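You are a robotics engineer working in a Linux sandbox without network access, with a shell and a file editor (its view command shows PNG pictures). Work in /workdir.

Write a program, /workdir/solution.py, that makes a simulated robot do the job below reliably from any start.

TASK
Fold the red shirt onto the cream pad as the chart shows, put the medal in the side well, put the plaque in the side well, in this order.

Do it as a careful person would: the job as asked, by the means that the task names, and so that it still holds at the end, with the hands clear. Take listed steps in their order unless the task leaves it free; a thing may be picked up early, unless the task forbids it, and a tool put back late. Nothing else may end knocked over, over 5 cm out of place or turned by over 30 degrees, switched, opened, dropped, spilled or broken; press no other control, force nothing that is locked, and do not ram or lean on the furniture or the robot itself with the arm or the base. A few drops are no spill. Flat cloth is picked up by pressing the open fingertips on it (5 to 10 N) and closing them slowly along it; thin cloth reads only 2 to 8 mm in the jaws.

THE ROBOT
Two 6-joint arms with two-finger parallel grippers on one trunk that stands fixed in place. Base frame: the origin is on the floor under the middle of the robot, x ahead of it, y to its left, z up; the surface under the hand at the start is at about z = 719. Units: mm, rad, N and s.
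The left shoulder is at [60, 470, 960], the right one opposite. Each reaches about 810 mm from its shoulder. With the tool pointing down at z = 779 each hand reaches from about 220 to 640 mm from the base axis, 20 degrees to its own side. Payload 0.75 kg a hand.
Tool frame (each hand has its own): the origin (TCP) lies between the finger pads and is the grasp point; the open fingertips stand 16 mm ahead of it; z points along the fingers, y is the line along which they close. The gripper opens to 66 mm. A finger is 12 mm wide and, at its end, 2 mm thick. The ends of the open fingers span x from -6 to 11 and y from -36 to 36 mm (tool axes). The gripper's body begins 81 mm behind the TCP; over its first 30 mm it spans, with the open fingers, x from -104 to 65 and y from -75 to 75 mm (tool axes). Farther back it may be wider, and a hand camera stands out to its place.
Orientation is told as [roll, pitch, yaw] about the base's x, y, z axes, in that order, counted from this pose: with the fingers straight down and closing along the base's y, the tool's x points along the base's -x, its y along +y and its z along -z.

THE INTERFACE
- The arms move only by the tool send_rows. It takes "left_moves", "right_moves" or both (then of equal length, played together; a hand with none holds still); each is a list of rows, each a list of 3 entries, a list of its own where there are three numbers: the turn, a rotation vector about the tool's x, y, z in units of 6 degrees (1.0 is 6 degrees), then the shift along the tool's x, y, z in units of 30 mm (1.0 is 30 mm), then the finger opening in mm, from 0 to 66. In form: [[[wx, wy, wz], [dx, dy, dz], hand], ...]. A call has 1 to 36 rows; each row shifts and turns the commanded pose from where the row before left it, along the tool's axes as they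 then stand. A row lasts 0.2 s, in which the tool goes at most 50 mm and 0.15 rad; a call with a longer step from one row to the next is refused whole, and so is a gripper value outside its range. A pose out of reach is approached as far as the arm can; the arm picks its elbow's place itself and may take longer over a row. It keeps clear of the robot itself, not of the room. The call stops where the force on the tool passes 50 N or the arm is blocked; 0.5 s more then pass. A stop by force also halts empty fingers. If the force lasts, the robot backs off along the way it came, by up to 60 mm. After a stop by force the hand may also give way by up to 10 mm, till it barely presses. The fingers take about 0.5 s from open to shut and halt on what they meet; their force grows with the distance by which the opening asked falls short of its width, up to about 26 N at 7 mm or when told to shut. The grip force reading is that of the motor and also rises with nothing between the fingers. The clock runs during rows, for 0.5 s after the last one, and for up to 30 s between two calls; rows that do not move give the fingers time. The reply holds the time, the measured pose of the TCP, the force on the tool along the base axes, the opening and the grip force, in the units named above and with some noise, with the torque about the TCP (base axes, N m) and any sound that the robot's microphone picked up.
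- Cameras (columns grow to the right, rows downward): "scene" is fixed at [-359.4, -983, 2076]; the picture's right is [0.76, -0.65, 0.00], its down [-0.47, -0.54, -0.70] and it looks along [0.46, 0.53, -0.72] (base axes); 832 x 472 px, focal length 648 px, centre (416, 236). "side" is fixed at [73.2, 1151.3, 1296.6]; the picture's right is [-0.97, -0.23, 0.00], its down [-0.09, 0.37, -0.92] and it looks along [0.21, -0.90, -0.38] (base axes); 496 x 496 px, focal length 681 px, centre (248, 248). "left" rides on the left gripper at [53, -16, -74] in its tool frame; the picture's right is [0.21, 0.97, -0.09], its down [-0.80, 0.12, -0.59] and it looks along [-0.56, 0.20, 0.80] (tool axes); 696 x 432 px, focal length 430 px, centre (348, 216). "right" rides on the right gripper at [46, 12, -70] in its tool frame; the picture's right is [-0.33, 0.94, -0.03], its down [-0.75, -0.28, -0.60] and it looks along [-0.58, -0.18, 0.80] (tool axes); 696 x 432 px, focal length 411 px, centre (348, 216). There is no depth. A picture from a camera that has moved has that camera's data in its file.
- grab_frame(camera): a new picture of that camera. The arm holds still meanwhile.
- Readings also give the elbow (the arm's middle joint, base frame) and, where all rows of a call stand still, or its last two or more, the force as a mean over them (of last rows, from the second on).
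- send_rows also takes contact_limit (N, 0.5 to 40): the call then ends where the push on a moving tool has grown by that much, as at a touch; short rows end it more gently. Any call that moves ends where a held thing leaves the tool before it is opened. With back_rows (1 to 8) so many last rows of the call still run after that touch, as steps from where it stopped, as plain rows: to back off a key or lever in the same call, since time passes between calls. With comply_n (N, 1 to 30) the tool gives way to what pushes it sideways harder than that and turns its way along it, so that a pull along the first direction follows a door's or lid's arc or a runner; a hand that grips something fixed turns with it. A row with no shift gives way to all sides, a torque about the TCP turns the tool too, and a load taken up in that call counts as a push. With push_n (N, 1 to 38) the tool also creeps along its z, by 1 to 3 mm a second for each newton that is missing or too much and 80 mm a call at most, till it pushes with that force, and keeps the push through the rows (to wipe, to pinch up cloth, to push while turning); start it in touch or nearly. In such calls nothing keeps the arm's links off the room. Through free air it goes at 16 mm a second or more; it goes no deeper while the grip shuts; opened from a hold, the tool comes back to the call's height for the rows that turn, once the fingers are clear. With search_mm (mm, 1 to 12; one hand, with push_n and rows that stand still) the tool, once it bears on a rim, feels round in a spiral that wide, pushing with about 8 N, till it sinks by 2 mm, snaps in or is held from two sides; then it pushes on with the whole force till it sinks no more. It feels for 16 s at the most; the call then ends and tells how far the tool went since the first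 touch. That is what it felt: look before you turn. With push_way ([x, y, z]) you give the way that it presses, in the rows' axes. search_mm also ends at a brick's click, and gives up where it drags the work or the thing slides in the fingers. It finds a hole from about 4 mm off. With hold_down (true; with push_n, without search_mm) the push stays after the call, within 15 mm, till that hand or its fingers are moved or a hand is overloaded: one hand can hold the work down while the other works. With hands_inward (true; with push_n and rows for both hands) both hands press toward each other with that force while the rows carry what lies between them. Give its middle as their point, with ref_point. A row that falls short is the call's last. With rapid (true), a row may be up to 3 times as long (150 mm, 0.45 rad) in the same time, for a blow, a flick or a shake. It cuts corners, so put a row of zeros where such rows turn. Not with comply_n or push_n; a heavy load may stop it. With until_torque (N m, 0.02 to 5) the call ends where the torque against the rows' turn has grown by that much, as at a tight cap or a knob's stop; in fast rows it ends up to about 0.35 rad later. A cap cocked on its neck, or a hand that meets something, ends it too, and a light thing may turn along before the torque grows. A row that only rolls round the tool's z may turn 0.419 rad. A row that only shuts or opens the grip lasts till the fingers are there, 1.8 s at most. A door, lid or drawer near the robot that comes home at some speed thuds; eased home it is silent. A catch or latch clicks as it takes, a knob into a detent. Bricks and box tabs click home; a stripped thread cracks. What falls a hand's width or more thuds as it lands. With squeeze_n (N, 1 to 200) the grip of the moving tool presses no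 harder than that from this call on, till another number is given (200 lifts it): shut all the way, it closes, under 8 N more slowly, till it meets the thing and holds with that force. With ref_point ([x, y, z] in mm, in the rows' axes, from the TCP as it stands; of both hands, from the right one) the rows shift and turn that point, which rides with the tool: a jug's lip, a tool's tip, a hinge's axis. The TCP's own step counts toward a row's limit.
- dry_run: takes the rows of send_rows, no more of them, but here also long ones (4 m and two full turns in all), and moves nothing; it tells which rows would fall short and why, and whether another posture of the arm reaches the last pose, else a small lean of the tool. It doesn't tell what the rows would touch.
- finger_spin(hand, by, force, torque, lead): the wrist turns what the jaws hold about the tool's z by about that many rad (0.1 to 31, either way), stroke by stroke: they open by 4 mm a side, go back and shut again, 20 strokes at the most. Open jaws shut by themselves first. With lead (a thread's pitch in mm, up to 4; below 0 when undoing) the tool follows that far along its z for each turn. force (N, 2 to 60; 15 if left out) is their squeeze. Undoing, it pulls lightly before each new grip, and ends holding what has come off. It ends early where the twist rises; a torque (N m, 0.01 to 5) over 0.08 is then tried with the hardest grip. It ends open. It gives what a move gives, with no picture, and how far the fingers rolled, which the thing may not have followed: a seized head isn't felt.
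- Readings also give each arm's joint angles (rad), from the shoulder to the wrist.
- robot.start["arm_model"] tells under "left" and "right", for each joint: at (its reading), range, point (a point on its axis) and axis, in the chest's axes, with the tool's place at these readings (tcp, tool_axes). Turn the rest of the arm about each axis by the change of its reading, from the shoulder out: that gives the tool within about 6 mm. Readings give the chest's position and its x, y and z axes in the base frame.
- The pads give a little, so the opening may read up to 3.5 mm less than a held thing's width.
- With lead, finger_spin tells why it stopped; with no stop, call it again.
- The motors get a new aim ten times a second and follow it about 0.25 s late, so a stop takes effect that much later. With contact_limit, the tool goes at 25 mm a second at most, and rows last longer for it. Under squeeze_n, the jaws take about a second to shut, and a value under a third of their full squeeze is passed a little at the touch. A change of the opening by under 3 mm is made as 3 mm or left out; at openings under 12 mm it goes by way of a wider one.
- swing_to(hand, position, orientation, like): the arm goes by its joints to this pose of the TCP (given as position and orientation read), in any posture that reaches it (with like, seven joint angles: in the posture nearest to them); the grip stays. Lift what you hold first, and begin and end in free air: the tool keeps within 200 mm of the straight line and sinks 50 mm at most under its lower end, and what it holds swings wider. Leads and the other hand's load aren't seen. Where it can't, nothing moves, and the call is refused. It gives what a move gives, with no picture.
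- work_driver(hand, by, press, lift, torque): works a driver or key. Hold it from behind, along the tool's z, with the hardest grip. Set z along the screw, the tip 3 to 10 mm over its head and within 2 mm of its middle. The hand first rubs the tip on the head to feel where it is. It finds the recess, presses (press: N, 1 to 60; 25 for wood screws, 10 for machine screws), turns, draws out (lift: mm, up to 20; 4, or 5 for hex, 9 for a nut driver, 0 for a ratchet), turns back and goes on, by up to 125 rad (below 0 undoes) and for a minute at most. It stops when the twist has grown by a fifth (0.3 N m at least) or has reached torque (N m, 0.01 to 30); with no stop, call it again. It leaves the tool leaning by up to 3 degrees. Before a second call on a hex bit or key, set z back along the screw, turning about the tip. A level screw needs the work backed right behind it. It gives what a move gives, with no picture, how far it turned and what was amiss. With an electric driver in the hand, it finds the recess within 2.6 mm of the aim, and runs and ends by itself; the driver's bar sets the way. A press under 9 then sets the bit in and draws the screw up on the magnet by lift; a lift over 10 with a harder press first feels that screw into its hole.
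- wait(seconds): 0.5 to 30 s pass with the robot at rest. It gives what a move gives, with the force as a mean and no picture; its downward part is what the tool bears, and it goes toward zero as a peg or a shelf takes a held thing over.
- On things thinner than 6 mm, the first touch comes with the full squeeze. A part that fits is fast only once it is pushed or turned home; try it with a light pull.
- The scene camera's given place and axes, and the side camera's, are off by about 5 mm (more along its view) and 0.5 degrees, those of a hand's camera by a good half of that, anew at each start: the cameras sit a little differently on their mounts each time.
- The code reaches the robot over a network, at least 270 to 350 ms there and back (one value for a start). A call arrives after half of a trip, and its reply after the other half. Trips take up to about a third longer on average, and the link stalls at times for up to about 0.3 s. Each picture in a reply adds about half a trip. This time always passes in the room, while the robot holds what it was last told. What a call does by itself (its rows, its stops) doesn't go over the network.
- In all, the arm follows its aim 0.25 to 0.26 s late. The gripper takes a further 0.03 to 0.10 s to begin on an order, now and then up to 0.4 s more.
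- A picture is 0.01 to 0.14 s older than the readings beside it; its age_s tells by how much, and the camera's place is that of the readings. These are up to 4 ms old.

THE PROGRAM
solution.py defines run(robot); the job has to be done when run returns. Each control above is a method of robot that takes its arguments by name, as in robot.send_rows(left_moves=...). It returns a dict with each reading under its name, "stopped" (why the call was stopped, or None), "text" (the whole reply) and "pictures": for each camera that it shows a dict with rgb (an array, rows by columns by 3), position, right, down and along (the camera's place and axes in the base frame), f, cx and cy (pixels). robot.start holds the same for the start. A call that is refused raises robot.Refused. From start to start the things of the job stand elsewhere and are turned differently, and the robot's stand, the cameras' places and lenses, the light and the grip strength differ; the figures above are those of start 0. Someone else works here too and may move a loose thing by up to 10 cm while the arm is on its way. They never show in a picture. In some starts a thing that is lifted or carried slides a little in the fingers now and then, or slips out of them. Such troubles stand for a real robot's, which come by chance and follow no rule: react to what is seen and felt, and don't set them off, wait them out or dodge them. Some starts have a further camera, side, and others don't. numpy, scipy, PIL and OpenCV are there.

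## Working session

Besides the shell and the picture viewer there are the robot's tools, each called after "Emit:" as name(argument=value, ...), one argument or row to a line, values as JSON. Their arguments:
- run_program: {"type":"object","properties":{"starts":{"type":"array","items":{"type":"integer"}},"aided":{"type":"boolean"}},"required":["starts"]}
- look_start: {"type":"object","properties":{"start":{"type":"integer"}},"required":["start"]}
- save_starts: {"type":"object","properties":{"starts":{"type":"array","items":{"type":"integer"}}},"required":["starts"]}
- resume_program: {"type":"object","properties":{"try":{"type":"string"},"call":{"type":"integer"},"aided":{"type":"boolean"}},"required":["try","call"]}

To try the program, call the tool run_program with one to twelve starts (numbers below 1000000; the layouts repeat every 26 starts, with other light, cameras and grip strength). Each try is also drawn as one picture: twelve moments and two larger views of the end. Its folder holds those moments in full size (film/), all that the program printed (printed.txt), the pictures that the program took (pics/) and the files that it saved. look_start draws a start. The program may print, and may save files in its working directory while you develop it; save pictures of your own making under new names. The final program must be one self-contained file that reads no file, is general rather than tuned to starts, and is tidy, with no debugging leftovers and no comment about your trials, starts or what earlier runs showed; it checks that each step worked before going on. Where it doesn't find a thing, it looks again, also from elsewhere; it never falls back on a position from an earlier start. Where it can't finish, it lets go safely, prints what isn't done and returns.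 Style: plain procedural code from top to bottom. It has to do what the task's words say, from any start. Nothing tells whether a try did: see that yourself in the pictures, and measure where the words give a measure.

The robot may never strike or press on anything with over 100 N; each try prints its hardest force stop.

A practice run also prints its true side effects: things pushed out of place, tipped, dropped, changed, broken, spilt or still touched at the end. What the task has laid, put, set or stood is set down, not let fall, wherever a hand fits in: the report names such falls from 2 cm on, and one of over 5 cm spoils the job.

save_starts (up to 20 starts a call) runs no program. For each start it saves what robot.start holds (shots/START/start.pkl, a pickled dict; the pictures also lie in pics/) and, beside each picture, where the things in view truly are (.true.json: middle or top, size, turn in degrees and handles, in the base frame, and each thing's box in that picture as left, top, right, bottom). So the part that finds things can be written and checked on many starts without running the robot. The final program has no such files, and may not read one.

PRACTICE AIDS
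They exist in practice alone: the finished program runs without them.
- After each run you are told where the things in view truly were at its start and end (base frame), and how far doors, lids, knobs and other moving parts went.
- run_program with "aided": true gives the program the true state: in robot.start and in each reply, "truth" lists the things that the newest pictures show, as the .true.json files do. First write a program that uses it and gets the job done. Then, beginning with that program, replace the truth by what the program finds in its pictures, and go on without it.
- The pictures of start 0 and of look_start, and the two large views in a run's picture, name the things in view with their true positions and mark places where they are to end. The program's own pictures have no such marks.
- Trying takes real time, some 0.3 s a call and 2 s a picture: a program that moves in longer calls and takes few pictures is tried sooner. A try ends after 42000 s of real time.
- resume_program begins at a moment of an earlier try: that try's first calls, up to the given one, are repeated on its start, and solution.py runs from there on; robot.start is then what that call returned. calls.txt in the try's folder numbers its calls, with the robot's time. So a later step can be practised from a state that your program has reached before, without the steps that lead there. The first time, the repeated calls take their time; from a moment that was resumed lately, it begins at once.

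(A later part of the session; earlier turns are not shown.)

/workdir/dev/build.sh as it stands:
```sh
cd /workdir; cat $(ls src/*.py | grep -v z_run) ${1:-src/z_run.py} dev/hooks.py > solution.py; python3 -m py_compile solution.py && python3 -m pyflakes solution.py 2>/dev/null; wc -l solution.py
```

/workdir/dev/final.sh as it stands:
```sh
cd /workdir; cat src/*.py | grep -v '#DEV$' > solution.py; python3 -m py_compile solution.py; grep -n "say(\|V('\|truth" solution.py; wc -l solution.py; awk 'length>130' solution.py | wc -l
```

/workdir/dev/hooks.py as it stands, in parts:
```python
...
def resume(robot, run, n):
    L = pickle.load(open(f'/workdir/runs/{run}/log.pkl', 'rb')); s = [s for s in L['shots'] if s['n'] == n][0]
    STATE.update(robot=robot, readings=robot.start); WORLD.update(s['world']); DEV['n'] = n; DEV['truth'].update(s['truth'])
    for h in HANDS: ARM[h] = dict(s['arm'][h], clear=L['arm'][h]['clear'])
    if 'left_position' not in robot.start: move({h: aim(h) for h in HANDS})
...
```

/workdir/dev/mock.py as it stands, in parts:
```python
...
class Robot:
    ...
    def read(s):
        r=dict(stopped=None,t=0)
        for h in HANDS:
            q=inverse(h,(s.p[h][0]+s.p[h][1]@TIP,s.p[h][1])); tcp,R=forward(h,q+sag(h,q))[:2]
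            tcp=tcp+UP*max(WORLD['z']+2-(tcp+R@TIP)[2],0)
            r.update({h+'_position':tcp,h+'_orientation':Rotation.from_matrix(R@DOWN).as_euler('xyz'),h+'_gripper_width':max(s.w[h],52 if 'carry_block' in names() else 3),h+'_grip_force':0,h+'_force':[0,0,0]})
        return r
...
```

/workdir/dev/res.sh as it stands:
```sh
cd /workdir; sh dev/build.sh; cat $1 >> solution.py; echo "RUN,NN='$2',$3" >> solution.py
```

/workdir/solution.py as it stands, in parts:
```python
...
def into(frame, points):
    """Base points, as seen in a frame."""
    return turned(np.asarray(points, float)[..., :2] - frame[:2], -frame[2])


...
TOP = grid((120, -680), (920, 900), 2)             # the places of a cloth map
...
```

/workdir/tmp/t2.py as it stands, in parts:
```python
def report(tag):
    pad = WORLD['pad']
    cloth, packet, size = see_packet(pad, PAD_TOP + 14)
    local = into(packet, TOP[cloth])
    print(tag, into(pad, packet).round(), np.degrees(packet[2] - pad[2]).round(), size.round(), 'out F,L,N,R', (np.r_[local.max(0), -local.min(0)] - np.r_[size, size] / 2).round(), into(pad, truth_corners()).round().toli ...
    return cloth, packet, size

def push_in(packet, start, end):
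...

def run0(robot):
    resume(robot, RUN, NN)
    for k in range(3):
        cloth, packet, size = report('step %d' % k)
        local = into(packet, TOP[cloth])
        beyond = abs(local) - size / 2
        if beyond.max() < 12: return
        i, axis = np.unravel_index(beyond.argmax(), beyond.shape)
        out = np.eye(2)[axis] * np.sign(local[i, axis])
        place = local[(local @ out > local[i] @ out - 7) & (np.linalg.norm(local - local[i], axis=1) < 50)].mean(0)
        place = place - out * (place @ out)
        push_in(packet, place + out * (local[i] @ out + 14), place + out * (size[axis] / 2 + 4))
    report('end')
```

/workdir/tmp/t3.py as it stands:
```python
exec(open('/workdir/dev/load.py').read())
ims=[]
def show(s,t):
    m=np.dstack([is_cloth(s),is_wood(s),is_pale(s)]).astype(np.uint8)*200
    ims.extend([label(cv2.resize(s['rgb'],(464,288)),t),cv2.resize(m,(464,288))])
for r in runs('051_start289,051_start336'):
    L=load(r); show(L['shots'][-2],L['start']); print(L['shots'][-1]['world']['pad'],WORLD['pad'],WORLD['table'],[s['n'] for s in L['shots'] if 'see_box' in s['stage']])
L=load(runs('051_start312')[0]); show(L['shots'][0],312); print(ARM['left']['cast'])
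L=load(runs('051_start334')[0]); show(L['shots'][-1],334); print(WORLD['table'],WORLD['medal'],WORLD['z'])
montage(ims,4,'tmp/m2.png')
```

View /workdir/tmp/m.png

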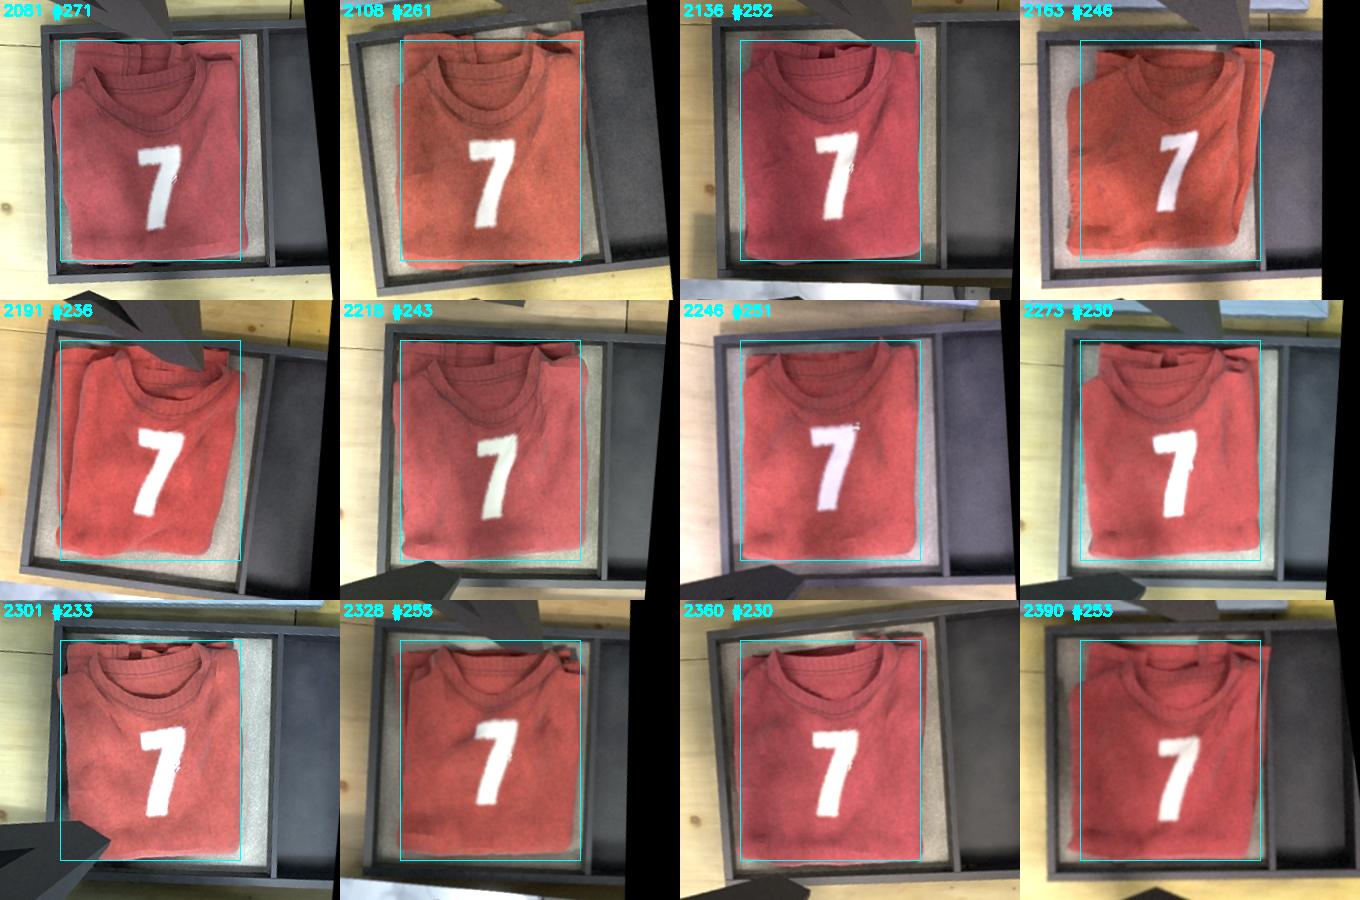

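```bash
cd /workdir && cat src/a_arm.py && cat src/d_see.py
```

```text
"""Fold the red shirt onto the pad of the shadow box, then put the medal and the plaque in its side well.

Lengths are in mm, angles in rad. A pose is (fingertip position, tool axes, finger opening).
A frame is (x, y, angle) on the table.
"""
import itertools
import re

import cv2
import numpy as np
from scipy import ndimage
from scipy.optimize import least_squares
from scipy.spatial import cKDTree
from scipy.spatial.transform import Rotation

HANDS = ('left', 'right')
SIDE = {'left': 1.0, 'right': -1.0}
QUARTER = np.pi / 2
UP = np.array([0.0, 0.0, 1.0])
DOWN = np.diag([-1.0, 1.0, -1.0])
TIP = np.array([2.5, 0.0, 16.0])
TABLE_Z = 719.0   # nominal; the calibration measures it
DECK = np.array([170.0, 835.0])   # x and z of the front edge of the deck that the arms stand on
LIMITS = np.array([[-3.0, -1.8, 0.58, -1.6, 0.1, -3.04], [3.0, 1.215, 3.1, 1.6, 2.19, 3.04]])   # the joints' usable ranges
SPARE = np.array([0.06, 0.05, 0.1, 0.3, 0.15, 0.12])   # kept free at their ends when planning
FRICTION = np.radians([0.21, 0.72, 0.5, 0.15, 0.12, 0.4])   # by how much each joint trails its command
SAG = np.radians([0, 0.15, 0.125, 0.65, 0.6, 0])            # give of each joint per N m
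HAND_BALLS = np.array([[0, 0, 0, 30], [0, 0, -50, 50], [0, 38, -97, 40], [0, -38, -97, 40], [-65, 0, -100, 45],
                       [35, 0, -95, 35], [0, 0, -150, 50], [0, 0, -200, 50]], float)
HAND_CORNERS = np.array([[x, side * y, z] for x, y, z in ((0, 40, 0), (22, 75, -97), (-25, 75, -97), (65, 35, -80),
                                                          (-106, 25, -105)) for side in (1, -1)], float)

STATE = {}   # the robot and its latest readings
ARM = {}     # for each hand: its command, its aim and its calibration
WORLD = {}   # what has been measured of the table and the things on it


class Trouble(Exception):
    """A step did not work."""


class Moved(Trouble):
    """A thing is no longer where it was seen."""


# ---------------------------------------------------------------- geometry

def rot(vector):
    return cv2.Rodrigues(np.array(vector, float))[0]


def rotvec(matrix):
    return Rotation.from_matrix(matrix).as_rotvec()


def unit(vector):
    return np.asarray(vector, float) / max(np.linalg.norm(vector), 1e-9)


def wrap(angle, period=2 * np.pi):
    return (angle + period / 2) % period - period / 2


def heading(vector):
    return np.arctan2(vector[1], vector[0])


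def turned(points, angle):
    c, s = np.cos(angle), np.sin(angle)
    return np.asarray(points, float)[..., :2] @ np.array([[c, s], [-s, c]])


def out_of(frame, points):
    """Points given in a frame, as base x, y."""
    return turned(points, frame[2]) + frame[:2]


def into(frame, points):
    """Base points, as seen in a frame."""
    return turned(np.asarray(points, float)[..., :2] - frame[:2], -frame[2])


def over(xy, height=0.0):
    return np.array([xy[0], xy[1], WORLD['z'] + height])


# ---------------------------------------------------------------- arm model

def shoulder(hand):
    return np.array([60.0, 470.0 * SIDE[hand], 960.0])


def bearing(hand, point):
    return heading(np.asarray(point)[:2] - shoulder(hand)[:2])


def reach(hand, points):
    return np.linalg.norm(np.asarray(points)[..., :2] - shoulder(hand)[:2], axis=-1)


def forward(hand, q):
    """TCP, tool axes, joint axes and joint places at these joint angles."""
    base, R = shoulder(hand), rot([0, 0, q[0]])
    axes = [UP, R[:, 1], R[:, 1]]
    elbow = base + R @ rot([0, q[1], 0]) @ [60, 0, 300]
    R = R @ rot([0, q[1] + q[2], 0])
    wrist = elbow + 300 * R[:, 2]
    axes.append(R[:, 2])
    R = R @ rot([0, 0, q[3]])
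    axes.append(R[:, 1])
    R = R @ rot([0, q[4], 0]) @ rot([0, 0, q[5]])
    axes.append(R[:, 2])
    return wrist + 200 * R[:, 2], R, np.array(axes), np.array([base, base, elbow, wrist, wrist, wrist])


def inverse(hand, pose):
    """Joint angles for a pose."""
    R = pose[1]
    wrist = pose[0] - R @ TIP - 200 * R[:, 2] - shoulder(hand)
    swing_angle, radius, distance = heading(wrist), np.hypot(*wrist[:2]), np.linalg.norm(wrist)
    upper = np.arctan2(radius, wrist[2]) - np.arccos(min((3600 + distance ** 2) / (611.88 * distance), 1))
    fore = np.arctan2(radius - 305.94 * np.sin(upper), wrist[2] - 305.94 * np.cos(upper))
    M = (rot([0, 0, swing_angle]) @ rot([0, fore, 0])).T @ R
    return np.array([swing_angle, upper - 0.1974, fore - upper + 0.1974, np.arctan2(M[1, 2], M[0, 2]),
                     np.arccos(np.clip(M[2, 2], -1, 1)), np.arctan2(M[2, 1], -M[2, 0])])


def pose_at(hand, q):
    tcp, R = forward(hand, q)[:2]
    return tcp + R @ TIP, R


def sag(hand, q):
    _, R, axes, places = forward(hand, q)
    links = [((places[1] + places[2]) / 2, 0.8), ((places[2] + places[3]) / 2, 0.75), (places[3] + 80 * R[:, 2], 1.0)]
    return SAG * [sum(mass * np.cross(centre - places[k], -9.81e-3 * UP) @ axes[k]
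                      for centre, mass in links[min(max(k - 1, 0), 2):]) for k in range(6)]


def arm_gap(angles):
    """Least distance between the two arms, modelled as balls."""
    balls = []
    for hand in HANDS:
        tcp, R, _, places = forward(hand, angles[hand])
        balls.append(np.vstack([np.c_[tcp + HAND_BALLS[:, :3] @ R.T, HAND_BALLS[:, 3]],
                                np.c_[np.linspace(places[2], places[3], 6)[:5], [45.0] * 5]]))
    a, b = balls
    return (np.linalg.norm(a[:, None, :3] - b[None, :, :3], axis=2) - a[:, None, 3] - b[None, :, 3]).min()


def tool_axes(yaw, tilt=0.0, toward=0.0):
    """Fingers down, closing across the direction yaw, and then tilted to point toward a direction."""
    return rot(np.array([np.sin(toward), -np.cos(toward), 0]) * tilt) @ rot([0, 0, yaw]) @ DOWN


def yaw_of(pose):
    z = pose[1][:, 2]
    upright = rot(unit(np.cross(z, -UP)) * np.arccos(np.clip(-z[2], -1, 1))) @ pose[1] @ DOWN
    return heading(upright[:, 0])


def deck_gap(pose):
    return ((pose[0] + HAND_CORNERS @ pose[1].T)[:, ::2] - DECK).max(1).min()


def feasible(hand, pose, spare=1.0):
    q = inverse(hand, pose)
    return bool(np.all(np.minimum(q - LIMITS[0], LIMITS[1] - q) > spare * SPARE)) and deck_gap(pose) > 15 * spare


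def within_reach(hand, pose, spare=1.0):
    """The pose, with the tool leaning as far as the deck and the arm need, or else drawn toward the shoulder."""
    def misfit(q):
        point, R = pose_at(hand, q)
        return np.r_[(point - pose[0]) * [1, 1, 3], 8 * rotvec(R.T @ pose[1]), 3 * min(deck_gap((point, R)) - 16 * spare, 0)]

    if feasible(hand, pose, spare):
        return pose
    low, high = LIMITS[0] + spare * SPARE, LIMITS[1] - spare * SPARE
    q = least_squares(misfit, np.clip(inverse(hand, pose), low, high), bounds=(low, high), ftol=1e-4, max_nfev=60).x
    return *pose_at(hand, q), pose[2]


def at(hand, xy, height, yaw, opening=0.0, lean=0.2):
    """Pose at a height over the table."""
    way = bearing(hand, xy)
    yaw = way + np.clip(wrap(yaw - way), -2.85, 2.85)
    return within_reach(hand, (over(xy, height), tool_axes(yaw, lean, way), opening))


def level(hand, xy, yaw, opening, slack=0.8, lean=0.15):
    """Pose with both fingertips on the table, its yaw as near to the wish as the reach allows."""
    options = sorted(itertools.product(np.arange(-0.6, 0.95, 0.04), np.arange(-1.1, 1.11, 0.1)),
                     key=lambda option: abs(option[0] - lean) + 0.3 * abs(option[1]) + 9 * max(abs(option[1]) - slack, 0))
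    way = bearing(hand, xy)
    for short, (tilt, turn) in itertools.product(range(0, 50, 7), options):
        outward = np.sign(np.cos(yaw + turn - way))
        pose = over(xy - turned([short, 0], way)), tool_axes(yaw + turn, outward * tilt, yaw + turn), opening
        if feasible(hand, pose):
            return pose
    raise Trouble('a place to grip is out of reach')


def raised(pose, height, opening=None):
    return pose[0] + height * UP, pose[1], pose[2] if opening is None else opening


# ---------------------------------------------------------------- moving

def read_pose(hand):
    readings = STATE['readings']
    R = Rotation.from_euler('xyz', readings[hand + '_orientation']).as_matrix() @ DOWN
    return np.array(readings[hand + '_position'], float) + R @ TIP, R


def true_pose(hand):
    return pose_at(hand, inverse(hand, read_pose(hand)) + ARM[hand]['error'][:6])


def other(hand):
    return HANDS[hand == 'left']


def width(hand):
    return STATE['readings'][hand + '_gripper_width']


def aim(hand):
    return ARM[hand]['aim']


def synchronise(hand, opening):
    """Take the command and the aim from where the arm stands."""
    q = inverse(hand, read_pose(hand))
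    ARM[hand].update(command=forward(hand, q - sag(hand, q))[:2], aim=(*true_pose(hand), opening), play=np.zeros(6),
                     trim=np.zeros(3))


def trim(hands):
    """Make up, till the next swing, for how far the free hands rest off their aims."""
    for hand in hands:
        ARM[hand]['trim'] = ARM[hand]['trim'] + aim(hand)[0] - true_pose(hand)[0]


def step_to(hand, pose):
    """Turn and shift of the command that lead the fingertips on to a pose despite sag and friction."""
    arm, pose = ARM[hand], within_reach(hand, pose, 0.5)
    play = np.clip(arm['play'] + (inverse(hand, pose) - inverse(hand, arm['aim'])) / 0.004, -1, 1)
    q = inverse(hand, (pose[0] + arm['trim'], pose[1]))
    tcp, R = forward(hand, np.clip(q - arm['error'][:6] - sag(hand, q) + FRICTION * play, *LIMITS))[:2]
    last_tcp, last_R = arm['command']
    arm.update(command=(tcp, R), aim=pose, play=play)
    return rotvec(last_R.T @ R), last_R.T @ (tcp - last_tcp)


def send(rows, **options):
    """Play rows, and return how many were played before one fell short."""
    robot = STATE['robot']
    rapid = any(np.linalg.norm(turn) > 1.41 or np.linalg.norm(shift) > 1.65 for hand in rows for turn, shift, _ in rows[hand])
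    try:
        reply = STATE['readings'] = robot.send_rows(**{hand + '_moves': rows[hand] for hand in rows}, **options, rapid=rapid)
    except robot.Refused as refusal:
        reply = {'stopped': f'refused: {refusal}'}
    short = re.search(r'row (\d+)', ' '.join(str(reply[key]) for key in reply if 'out of reach' in key))
    if reply['stopped'] or short:
        for hand in rows:
            synchronise(hand, 0.0 if STATE['readings'][hand + '_grip_force'] > 5 else np.clip(width(hand), 0, 66))
    if reply['stopped']:
        raise Trouble(f'a move was {reply["stopped"]}')
    return int(short.group(1)) - 1 if short else np.inf


def follow(paths, **options):
    """Play equally long paths of poses, one for each hand that moves. Poses that fall short on the way are skipped."""
    stations, done = list(zip(*paths.values())), 0
    while done < len(stations):
        rows, reached = {hand: [] for hand in paths}, []
        while done < len(stations) and len(reached) <= 28:
            steps = {hand: step_to(hand, pose) for hand, pose in zip(paths, stations[done])}
            count = 1 + int(max(max(np.linalg.norm(turn) / 0.44, np.linalg.norm(shift) / 145) for turn, shift in steps.values()))
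            for hand, (turn, shift) in steps.items():
                rows[hand] += [[(turn / count / np.radians(6)).tolist(), (shift @ rot(turn * k / count) / count / 30).tolist(),
                                float(aim(hand)[2])] for k in range(count)]
            done += 1
            reached += [done] * count
        played = send(rows, **options)
        if played < len(reached):
            done = reached[played]
            miss = max(np.linalg.norm(aim(hand)[0] - path[-1][0]) for hand, path in paths.items())
            if done == len(stations) and miss > 25:
                raise Trouble('a move fell short')


def lines(stations, step):
    """Paths along straight lines through stations, each a pose for every hand that moves."""
    paths = {hand: [aim(hand)] for hand in stations[0]}
    for station in stations:
        legs = {hand: (paths[hand][-1], pose[0] - paths[hand][-1][0], rotvec(paths[hand][-1][1].T @ pose[1]))
                for hand, pose in station.items()}
        count = int(np.ceil(max(max(np.linalg.norm(shift) / step, np.linalg.norm(turn[:2]) / 0.12, abs(turn[2]) / 0.25,
                                    1e-3) for _, shift, turn in legs.values())))
        for hand, (start, shift, turn) in legs.items():
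            paths[hand] += [(start[0] + shift * t, start[1] @ rot(turn * t), station[hand][2])
                            for t in np.arange(1, count + 1) / count]
    return {hand: path[1:] for hand, path in paths.items()}


def move(*stations, step=35.0, **options):
    follow(lines(stations, step), **options)


def rest(hand):
    return np.array([330, 420 * SIDE[hand], 1000.0]), tool_axes(-0.2 * SIDE[hand]), aim(hand)[2]


def swing(goals):
    """Go through free air by the joints, in an order that keeps the arms apart."""
    def clearance(legs):
        now, gaps = {hand: inverse(hand, aim(hand)) for hand in HANDS}, []
        for leg in legs:
            then = {**now, **{hand: inverse(hand, pose) for hand, pose in leg.items()}}
            gaps += [arm_gap({hand: now[hand] + (then[hand] - now[hand]) * t for hand in HANDS})
                     for t in np.linspace(0, 1, 15)]
            now = then
        return min(min(gaps) - min(30, gaps[0] - 3, gaps[-1] - 3 if len(goals) == 2 else 30), 0)

    singly = [{hand: pose} for hand, pose in goals.items()]
    orders = [[goals], singly, singly[::-1]]
    empty = [hand for hand in HANDS if aim(hand)[2] > 0 or width(hand) < 0.4]
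    orders += [[{hand: rest(hand)}] + legs for hand in empty for legs in (singly, singly[::-1])]
    orders += [[{hand: rest(hand) for hand in empty}, goals]] if empty else []
    for leg in next((legs for legs in orders if clearance(legs) == 0), None) or max(orders, key=clearance):
        ends = {hand: (inverse(hand, aim(hand)), inverse(hand, pose)) for hand, pose in leg.items()}
        count = 1 + int(max(np.max(np.abs(b - a) / [0.12, 0.12, 0.12, 0.2, 0.2, 0.3]) for a, b in ends.values()))
        paths = {hand: [] for hand in leg}
        for hand, (a, b) in ends.items():
            floor, ARM[hand]['trim'] = min(aim(hand)[0][2], leg[hand][0][2]), np.zeros(3)
            for t in np.arange(1, count + 1) / count:
                point, R = pose_at(hand, a + (b - a) * t)
                paths[hand].append((point + max(floor - point[2], 0) * UP, R, leg[hand][2]))
        follow(paths)


def touch_down(poses, press):
    """Lower the fingertips till they bear on what lies under them, and return poses that press that much deeper."""
    move({hand: raised(pose, 75) for hand, pose in poses.items()}, {hand: raised(pose, 28) for hand, pose in poses.items()})
    trim(poses)
    move({hand: raised(pose, 8) for hand, pose in poses.items()},
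         {hand: raised(pose, 8 * abs(pose[1][2, 0]) - 3) for hand, pose in poses.items()})
    for _ in range(4):
        free = {hand: raised(aim(hand), -5) for hand in poses if true_pose(hand)[0][2] - aim(hand)[0][2] < 2.5}
        if not free:
            break
        move(free)
    return {hand: raised(pose, true_pose(hand)[0][2] - pose[0][2] - press) for hand, pose in poses.items()}


def shove(hand, start, end, yaw, turn, height, opening=66.0):
    """Press the fingertips on a thing and slide it along. Near the deck they point toward the robot."""
    def pose(share, z):
        xy = start + (end - start) * share
        inward = np.interp(xy[0] - DECK[0], [20, 100], [0.65, 0])
        return within_reach(hand, (np.r_[xy, z], tool_axes(yaw + turn * share, inward, np.pi), opening))

    first = pose(0, WORLD['z'] + height)
    swing({hand: raised(first, 100), other(hand): rest(other(hand))})
    pressed = touch_down({hand: first}, 4.0)[hand]
    move(*[{hand: pose(share, pressed[0][2])} for share in np.linspace(0, 1, 5)], step=25)
    move({hand: raised(aim(hand), 100)})


# ---------------------------------------------------------------- finding things

def rectangle(x0, x1, y0, y1):
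    return np.array([[x0, y0], [x1, y0], [x1, y1], [x0, y1]], float)


PAD = rectangle(-119.5, 119.5, -106, 106)   # the box, in the frame of its pad
BOX = rectangle(-130, 130, -202, 117)
AROUND_BOX = rectangle(-150, 150, -235, 150)
WELL_Y, WELL_FLOOR, PAD_TOP, RIM = -153.0, 6.0, 18.0, 32.0
FACES = {'medal': (52, 52), 'plaque': (46, 63)}   # the medal's blue case and the plaque's gold plate
TOP = grid((120, -680), (920, 900), 2)             # the places of a cloth map


def votes(shots, test, places, height=0.0):
    """For each place, how many shots show it passing the test and how many show it failing."""
    yes, no = np.zeros((2,) + places.shape[:2], np.float32)
    for shot in shots:
        passed, clear = test(shot), ARM[shot['hand']]['clear']
        yes += from_above(shot, (passed & clear).astype(np.float32), places, height)
        no += from_above(shot, (~passed & clear).astype(np.float32), places, height)
    return yes, no


def evidence(shots, test, places, height=0.0):
    yes, no = votes(shots, test, places, height)
    return (yes - no) / np.maximum(yes + no, 1)


def best_frame(places, parts, angles):
    """The frame in which polygons cover the most of their maps, and the area covered; parts are (map, polygon)."""
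    step = places[1, 0, 0] - places[0, 0, 0]
    half = int(max(np.linalg.norm(polygon, axis=1).max() for _, polygon in parts) / step) + 2
    around = grid((-half, -half), (half + 1, half + 1)) * step
    best = None, -np.inf
    for angle in angles:
        score = sum(cv2.filter2D(image.astype(np.float32), -1, np.clip(depth(turned(polygon, angle), around) / step + 0.5, 0, 1),
                                 borderType=cv2.BORDER_CONSTANT) for image, polygon in parts) * step ** 2
        if score.max() > best[1]:
            best = np.r_[places.reshape(-1, 2)[score.argmax()], angle], score.max()
    return best


def depth(polygon, points):
    """How far points lie inside a convex polygon whose corners run anticlockwise."""
    sides = np.roll(polygon, -1, axis=0) - polygon
    inward = turned(sides, QUARTER) / np.linalg.norm(sides, axis=1)[:, None]
    return (np.asarray(points)[..., :2] @ inward.T - (polygon * inward).sum(1)).min(-1)


def find_box(shots):
    """Roughly the frame of the pad, from the black rim and well round it, and whether they are clearly seen."""
    places = grid((100, -100), (850, 900), 4)
    black = evidence(shots, is_black, places, RIM - 5)
    parts = [(1.5 * black, BOX), (-1.3 * black, PAD), (-0.5 * black, AROUND_BOX)]
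    frame, area = best_frame(places, parts, np.arange(-0.8, 0.8, 0.03))
    STATE['score'] = area  #DEV
    return frame, area > 30000


def find_table(shots):
    """The frame of the table's near right corner."""
    places = grid((0, -850), (900, 900), 3)
    yes, no = votes(shots, lambda shot: is_wood(shot) | is_cloth(shot), places)
    top = np.where(depth(BOX, into(WORLD['pad'], places)) > -12, 0, np.clip(yes - 1.5 * no, -1, 1))

    def edge(along, weights):
        order = np.argsort(-along)
        gain = np.cumsum(weights[order])
        return gain.max(), along[order][gain.argmax()]

    front = (top != 0) & (abs(into(WORLD['pad'], places) - [-150, -280]) < [250, 560]).all(-1)
    _, near, angle = max((*edge(turned(places[front], -angle)[:, 0], top[front]), angle) for angle in np.arange(-0.5, 0.5, 0.005))
    along = turned(places, -angle)
    band = abs(along[..., 0] - near - 200) < 170
    return np.r_[turned([near, edge(along[band][:, 1], top[band])[1]], angle), angle]


def look(hand, xy, distance, wide=None):
    """A picture of a place, with the other hand out of the way."""
    goals = {hand: viewpoint(hand, xy, distance, wide)}
    if np.linalg.norm(aim(other(hand))[0] - rest(other(hand))[0]) > 30:
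        goals[other(hand)] = rest(other(hand))
    swing(goals)
    return photograph(hand)


def fit_box(shots, frame):
    """The pad's frame, refined by the outline of the box."""
    outline = []
    for shot in shots:
        black = cv2.GaussianBlur(is_black(shot).astype(np.float32), (0, 0), 1.2)
        border = (abs(black - 0.5) < 0.25) & ARM[shot['hand']]['clear'] & ~grown(is_cloth(shot), 9)
        pixels, inward = np.argwhere(border)[:, ::-1], np.dstack(np.gradient(black))[border][:, ::-1]
        foot, top, within = (to_plane(shot, pixels + step * inward, WORLD['z'] + z) for step, z in ((0, 0), (0, RIM), (4, RIM)))
        outer = depth(BOX, into(frame, within)) > depth(BOX, into(frame, top)) + 0.5
        outline.append([foot[outer], top[outer]])
    outline = np.concatenate(outline, axis=1)
    for softness in (5.0, 1.5):
        frame = least_squares(lambda guess: depth(BOX, into(guess, outline)).max(0), frame, loss='arctan', f_scale=softness,
                              x_scale=[1, 1, 0.005]).x
    STATE['inliers'] = (abs(depth(BOX, into(frame, outline)).max(0)) < 3).sum()  #DEV
    return frame


def see_box():
    """Measure anew where the box stands."""
    for aside in (0, 0, 130, -130, 0):
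        pad = WORLD['pad']
        shots = [look('left', out_of(pad, [0, y + aside]), 480, pad[2]) for y in (-130, 30)]
        frame, clear = find_box(shots)
        if clear:
            WORLD['pad'] = fit_box(shots, frame)
            if np.linalg.norm(frame[:2] - pad[:2]) < 40:
                return
    raise Trouble('the box is not seen')


def gold_on_blue(blueness):
    """For each place of a map, how clearly it is the middle of a gold disc between four blue corners."""
    blueness = np.nan_to_num(blueness)
    corners = [np.roll(cv2.blur(blueness, (5, 5)), corner, (0, 1)) for corner in itertools.product((-20, 20), repeat=2)]
    return np.min(corners + [-cv2.blur(blueness, (19, 19))], axis=0)


def find_block(shot, name, near, radius):
    """Frame of the medal or the plaque, its x along the longer side, or None if it is not near this place."""
    redness, blueness, brightness = colours(shot)
    feature = np.clip(blueness - redness, -0.5, 0.4) if name == 'medal' else np.log(brightness) - redness - blueness / 2
    feature[~ARM[shot['hand']]['clear'] | grown(is_cloth(shot) & (brightness > 70), 3)] = np.nan
    around = grid((-radius - 45, -radius - 45), (radius + 45, radius + 45))
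    best = 0.13, None
    for angle in np.arange(0, QUARTER if name == 'medal' else np.pi, 0.035):
        places = out_of(np.r_[near[:2], angle], around)
        image = from_above(shot, feature, places, 11 if name == 'medal' else 17)
        slopes = [np.nan_to_num(np.clip(np.roll(image, -2, k) - np.roll(image, 2, k), -0.5, 0.5)) for k in (0, 1)]
        free = depth(rectangle(15, 480, 15, 1100), into(WORLD['table'], places)) > 0
        emblem = 0.4 * gold_on_blue(image) - 0.05 if name == 'medal' else 0
        for scale in np.arange(0.9, 1.13, 0.04):
            short, long = np.round(np.array(FACES[name]) * scale / 2).astype(int)
            ends, sides = cv2.blur(slopes[0], (2 * short - 3, 1)), cv2.blur(slopes[1], (1, 2 * long - 3))
            edges = np.array([np.roll(ends, long, 0), -np.roll(ends, -long, 0),
                              np.roll(sides, short, 1), -np.roll(sides, -short, 1)])
            score = (0.8 * edges.min(0) + 0.2 * edges.mean(0) + emblem) * free
            if score.max() > best[0]:
                best = score.max(), np.r_[places.reshape(-1, 2)[score.argmax()], angle]
    STATE['score'] = best[0]  #DEV
    return best[1]


def cloth_map(shots, height):
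    """The places of TOP that the shirt covers, and those along its outline that no shot shows."""
    yes, no = votes(shots, is_cloth, TOP, height)
    parts = blobs(opened((yes > 0.8 * no + 0.1) & (into(WORLD['table'], TOP)[..., 0] < 560), 3), 300)
    cloth = ndimage.binary_fill_holes(parts[0]) if parts else np.zeros(yes.shape, bool)
    return cloth, grown(cloth, 5) & ~cloth & (yes + no < 0.5)


def shoot_cloth(xy, wide, height, distance):
    """As many pictures as it takes to see all of the shirt's outline."""
    shots, elsewhere = [], [out_of(WORLD['table'], [200, y]) for y in (250, 900, 520)]
    for _ in range(6):
        shots.append(look('left' if xy[1] > 0 else 'right', xy, distance, wide))
        cloth, hidden = cloth_map(shots, height)
        if not cloth.any():
            if not elsewhere:
                raise Trouble('the shirt is not seen')
            xy = elsewhere.pop()
        elif blobs(hidden, 25):
            gap = TOP[blobs(hidden)[0]]
            xy, wide = gap[np.linalg.norm(gap - TOP[cloth].mean(0), axis=1).argsort()[len(gap) * 3 // 4]], None
        else:
            break
    return shots


def see_cloth(xy, wide=None, height=6.0, distance=450):
    return cloth_map(shoot_cloth(xy, wide, height, distance), height)[0]


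def covered(cloth, points):
    cells = np.round((np.asarray(points) - TOP[0, 0]) / 2).astype(int)
    return cloth[tuple(np.moveaxis(np.clip(cells, 0, np.array(cloth.shape) - 1), -1, 0))]


def outmost(points, direction):
    """The middle of the points that lie farthest in a direction."""
    along = turned(points, -direction)[:, 0]
    return points[along > along.max() - 3].mean(0)


def profile(points):
    """The least and the greatest x of the points, lane by lane."""
    lanes = np.round((points[:, 1] - points[:, 1].min()) / 6).astype(int)
    return [extreme(points[:, 0], lanes, np.unique(lanes)) for extreme in (ndimage.minimum, ndimage.maximum)]


def fit_rectangle(cloth, angle):
    """Frame and size of the folded shirt, its x being the axis nearest to the angle."""
    points = TOP[cloth]

    def sides(turn):
        local = turned(points, -turn)
        found = profile(local) + profile(local[:, ::-1])
        return [np.median(side) for side in found], sum(np.minimum(abs(side - np.median(side)), 15).sum() for side in found)

    angle = min(angle + np.arange(-0.78, 0.78, 0.01), key=lambda turn: sides(turn)[1])
    x0, x1, y0, y1 = sides(angle)[0]
    return np.r_[turned([(x0 + x1) / 2, (y0 + y1) / 2], angle), angle], np.array([x1 - x0, y1 - y0])


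def survey():
    """Photograph the table from both hands, high and low and at many turns of the wrists, and measure it."""
    shots = []
    for left, right, wide in (((430, 430), (380, -430), QUARTER), ((430, 280), (400, -80), QUARTER),
                              ((420, 60), (420, -280), 0)):
        swing({'left': viewpoint('left', left, 520, wide), 'right': viewpoint('right', right, 520, wide)})
        shots += [photograph(hand) for hand in HANDS]
    high = list(shots)
    for left, right in (((400, 60, 150, -1.9), (560, -280, 130, 1.9)), ((600, 120, 130, -1.2), (380, -200, 150, 0.9)),
                        ((540, 40, 130, -0.3), (500, -330, 110, -0.4)), ((440, 170, 150, 1.0), (520, -90, 150, -1.4))):
        swing({hand: at(hand, place[:2], *place[2:], 66.0) for hand, place in zip(HANDS, (left, right))})
        shots += [photograph(hand) for hand in HANDS]
    corners = {hand: study_fingers(hand, shots[k::2]) for k, hand in enumerate(HANDS)}
    for step, search in ((2, 90), (1.5, 15)):
        WORLD['pad'], clear = find_box(high[::2])
        calibrate(shots, corners, step, search)
    if clear:
        WORLD['pad'] = fit_box(high[::2], WORLD['pad'])
    else:
        see_box()
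    WORLD['table'] = find_table(high)
```

```bash
cd /workdir && cat runs/064_start484/printed.txt | tail -8 && python - <<'E'
s=open('tmp/t2.py').read()
s=s[:s.index('def run0')]+'''def run0(robot):
    resume(robot, RUN, NN)
    for k in range(2):
        cloth, packet, size = report('step %d' % k)
        local = into(packet, TOP[cloth])
        i = local[:, 1].argmin()
        out = np.array([0.0, -1.0])
        place = local[(local @ out > local[i] @ out - 7) & (np.linalg.norm(local - local[i], axis=1) < 50)].mean(0)
        place = place - out * (place @ out)
        place[0] = min(place[0], size[0] / 2 - 30)
        print('push', place, local[i])
        push_in(packet, place + out * (local[i] @ out + 14), place + out * (size[1] / 2 - 6))
    report('end')
'''
open('tmp/t3.py','w').write(s)
E
sh dev/res.sh tmp/t3.py 060_start484 210; tail -3 solution.py; grep -n "def resume" -A25 solution.py | head -60
```

```text
step 0 [-9. -5.] -10.0 [209. 195.] out F,L,N,R [23. 21.  9. 12.] [[78.0, -18.0], [95.0, -63.0], [-7.0, 66.0], [37.0, -20.0], [98.0, -10.0]]
step 1 [-10.  -5.] -10.0 [209. 195.] out F,L,N,R [25. 22.  8. 11.] [[78.0, -18.0], [91.0, -62.0], [-7.0, 66.0], [37.0, -20.0], [98.0, -10.0]]
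step 2 [-12.  -6.] -10.0 [209. 194.] out F,L,N,R [24. 22.  8. 11.] [[76.0, -17.0], [90.0, -61.0], [-8.0, 66.0], [36.0, -19.0], [97.0, -9.0]]
end [-12.  -5.] -8.0 [210. 194.] out F,L,N,R [23. 21.  9. 13.] [[75.0, -17.0], [88.0, -60.0], [-10.0, 66.0], [34.0, -19.0], [95.0, -8.0]]
1528 solution.py
        push_in(packet, place + out * (local[i] @ out + 14), place + out * (size[1] / 2 - 6))
    report('end')
RUN,NN='060_start484',210
1507:def resume(robot, run, n):
1508-    L = pickle.load(open(f'/workdir/runs/{run}/log.pkl', 'rb')); s = [s for s in L['shots'] if s['n'] == n][0]
1509-    STATE.update(robot=robot, readings=robot.start); WORLD.update(s['world']); DEV['n'] = n; DEV['truth'].update(s['truth'])
1510-    for h in HANDS: ARM[h] = dict(s['arm'][h], clear=L['arm'][h]['clear'])
1511-    if 'left_position' not in robot.start: move({h: aim(h) for h in HANDS})
1512-follow0 = follow
1513-def follow(paths, **kw):
1514-    try: follow0(paths, **kw)
1515-    finally:
1516-        r = STATE['readings']
1517-        say('#%d t%.0f r%d' % (DEV['n'], r['t'], time.time() - DEV['t0']), stage(), *['| %s %s e%s F%s w%.1f' % (h[0], (true_pose(h)[0] - WORLD['z'] * UP).round().astype(int), (true_pose(h)[0] - aim(h)[0]).round().astype(int), np.round(r[h + '_force']).astype(int), width(h)) for h in paths], str(extra(r) or '')[:200])
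1518-photograph0 = photograph
1519-def photograph(hand):
1520-    shot = photograph0(hand)
1521-    DEV['shots'].append(dict(shot, rgb=cv2.imencode('.png', shot['rgb'])[1], stage=stage(), n=DEV['n'], truth=dict(DEV['truth']), world=dict(WORLD), arm={h: {k: v for k, v in ARM[h].items() if k != 'clear'} for h in HANDS}))
1522-    say('#%d shot %d' % (DEV['n'], len(DEV['shots']) - 1), hand, stage(), shirt_truth() if 'survey' not in stage() else '')
1523-    return shot
1524-run0 = run
1525-def run(robot):
1526-    try: run0(Spy(robot))
1527-    except Exception: say(traceback.format_exc()); print('crashed')
1528-    finally: pickle.dump(dict(shots=DEV['shots'], arm=ARM, world=WORLD, truth=DEV['truth']), open('log.pkl', 'wb'))
1529-def report(tag):
1530-    pad = WORLD['pad']
1531-    cloth, packet, size = see_packet(pad, PAD_TOP + 14)
1532-    local = into(packet, TOP[cloth])
```

Emit:
resume_program(
  try="060_start484",
  call=210,
  aided=true,
)

```text
start 484: the program ran to its end; ended at 465 s after 20 calls; force stops 0; side effects: none; picture: runs/065_start484/film.png
truly, at the start (base frame, mm): red shirt middle [462.0, 2.0, 749.0], its own corners (two of the hem, then the upper outer ends) [[413.0, -24.0, 730.0], [466.0, 8.0, 729.0], [499.0, -58.0, 728.0], [412.0, 114.0, 728.0]], the middle of its top edge [506.0, 39.0, 729.0], 22% lying open; medal middle [363.0, -279.0, 737.0], turned -119.0 degrees; plaque middle [519.0, -271.0, 736.0], turned -77.0 degrees
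truly, at the end (base frame, mm): red shirt middle [477.0, 466.0, 756.0], its own corners (two of the hem, then the upper outer ends) [[563.0, 442.0, 753.0], [576.0, 395.0, 750.0], [486.0, 533.0, 754.0], [522.0, 443.0, 758.0]], the middle of its top edge [584.0, 448.0, 754.0], 28% lying open; medal middle [311.0, -459.0, 737.0], turned 175.0 degrees; side well top [473.0, 313.0, 733.0], turned -95.0 degrees; plaque middle [415.0, -467.0, 736.0], turned -94.0 degrees; shadow box middle [484.0, 423.0, 743.0], turned -95.0 degrees; pad middle [488.0, 466.0, 741.0]; spray bottle middle [646.0, -724.0, 1002.0], turned -62.0 degrees
step 0 [-9. -7.] -11.0 [209. 195.] out F,L,N,R [22. 23. 11.  9.] [[78.0, -18.0], [95.0, -63.0], [-7.0, 66.0], [37.0, -20.0], [98.0, -10.0]]
push [60.02  0.  ] [  50.2  -106.61]
step 1 [-9. -2.] -8.0 [211. 198.] out F,L,N,R [26. 17.  6. 11.] [[77.0, -15.0], [94.0, -60.0], [-7.0, 69.0], [36.0, -17.0], [97.0, -7.0]]
push [73.17  0.  ] [  90.93 -109.68]
end [-10.  -2.] -7.0 [210. 197.] out F,L,N,R [26. 18.  5.  9.] [[76.0, -14.0], [93.0, -59.0], [-8.0, 70.0], [35.0, -16.0], [97.0, -6.0]]
```

```bash
cd /workdir && sh dev/final.sh && cmp solution.py tmp/final_2.py && echo same
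```

```text
1450 solution.py
0
same
```

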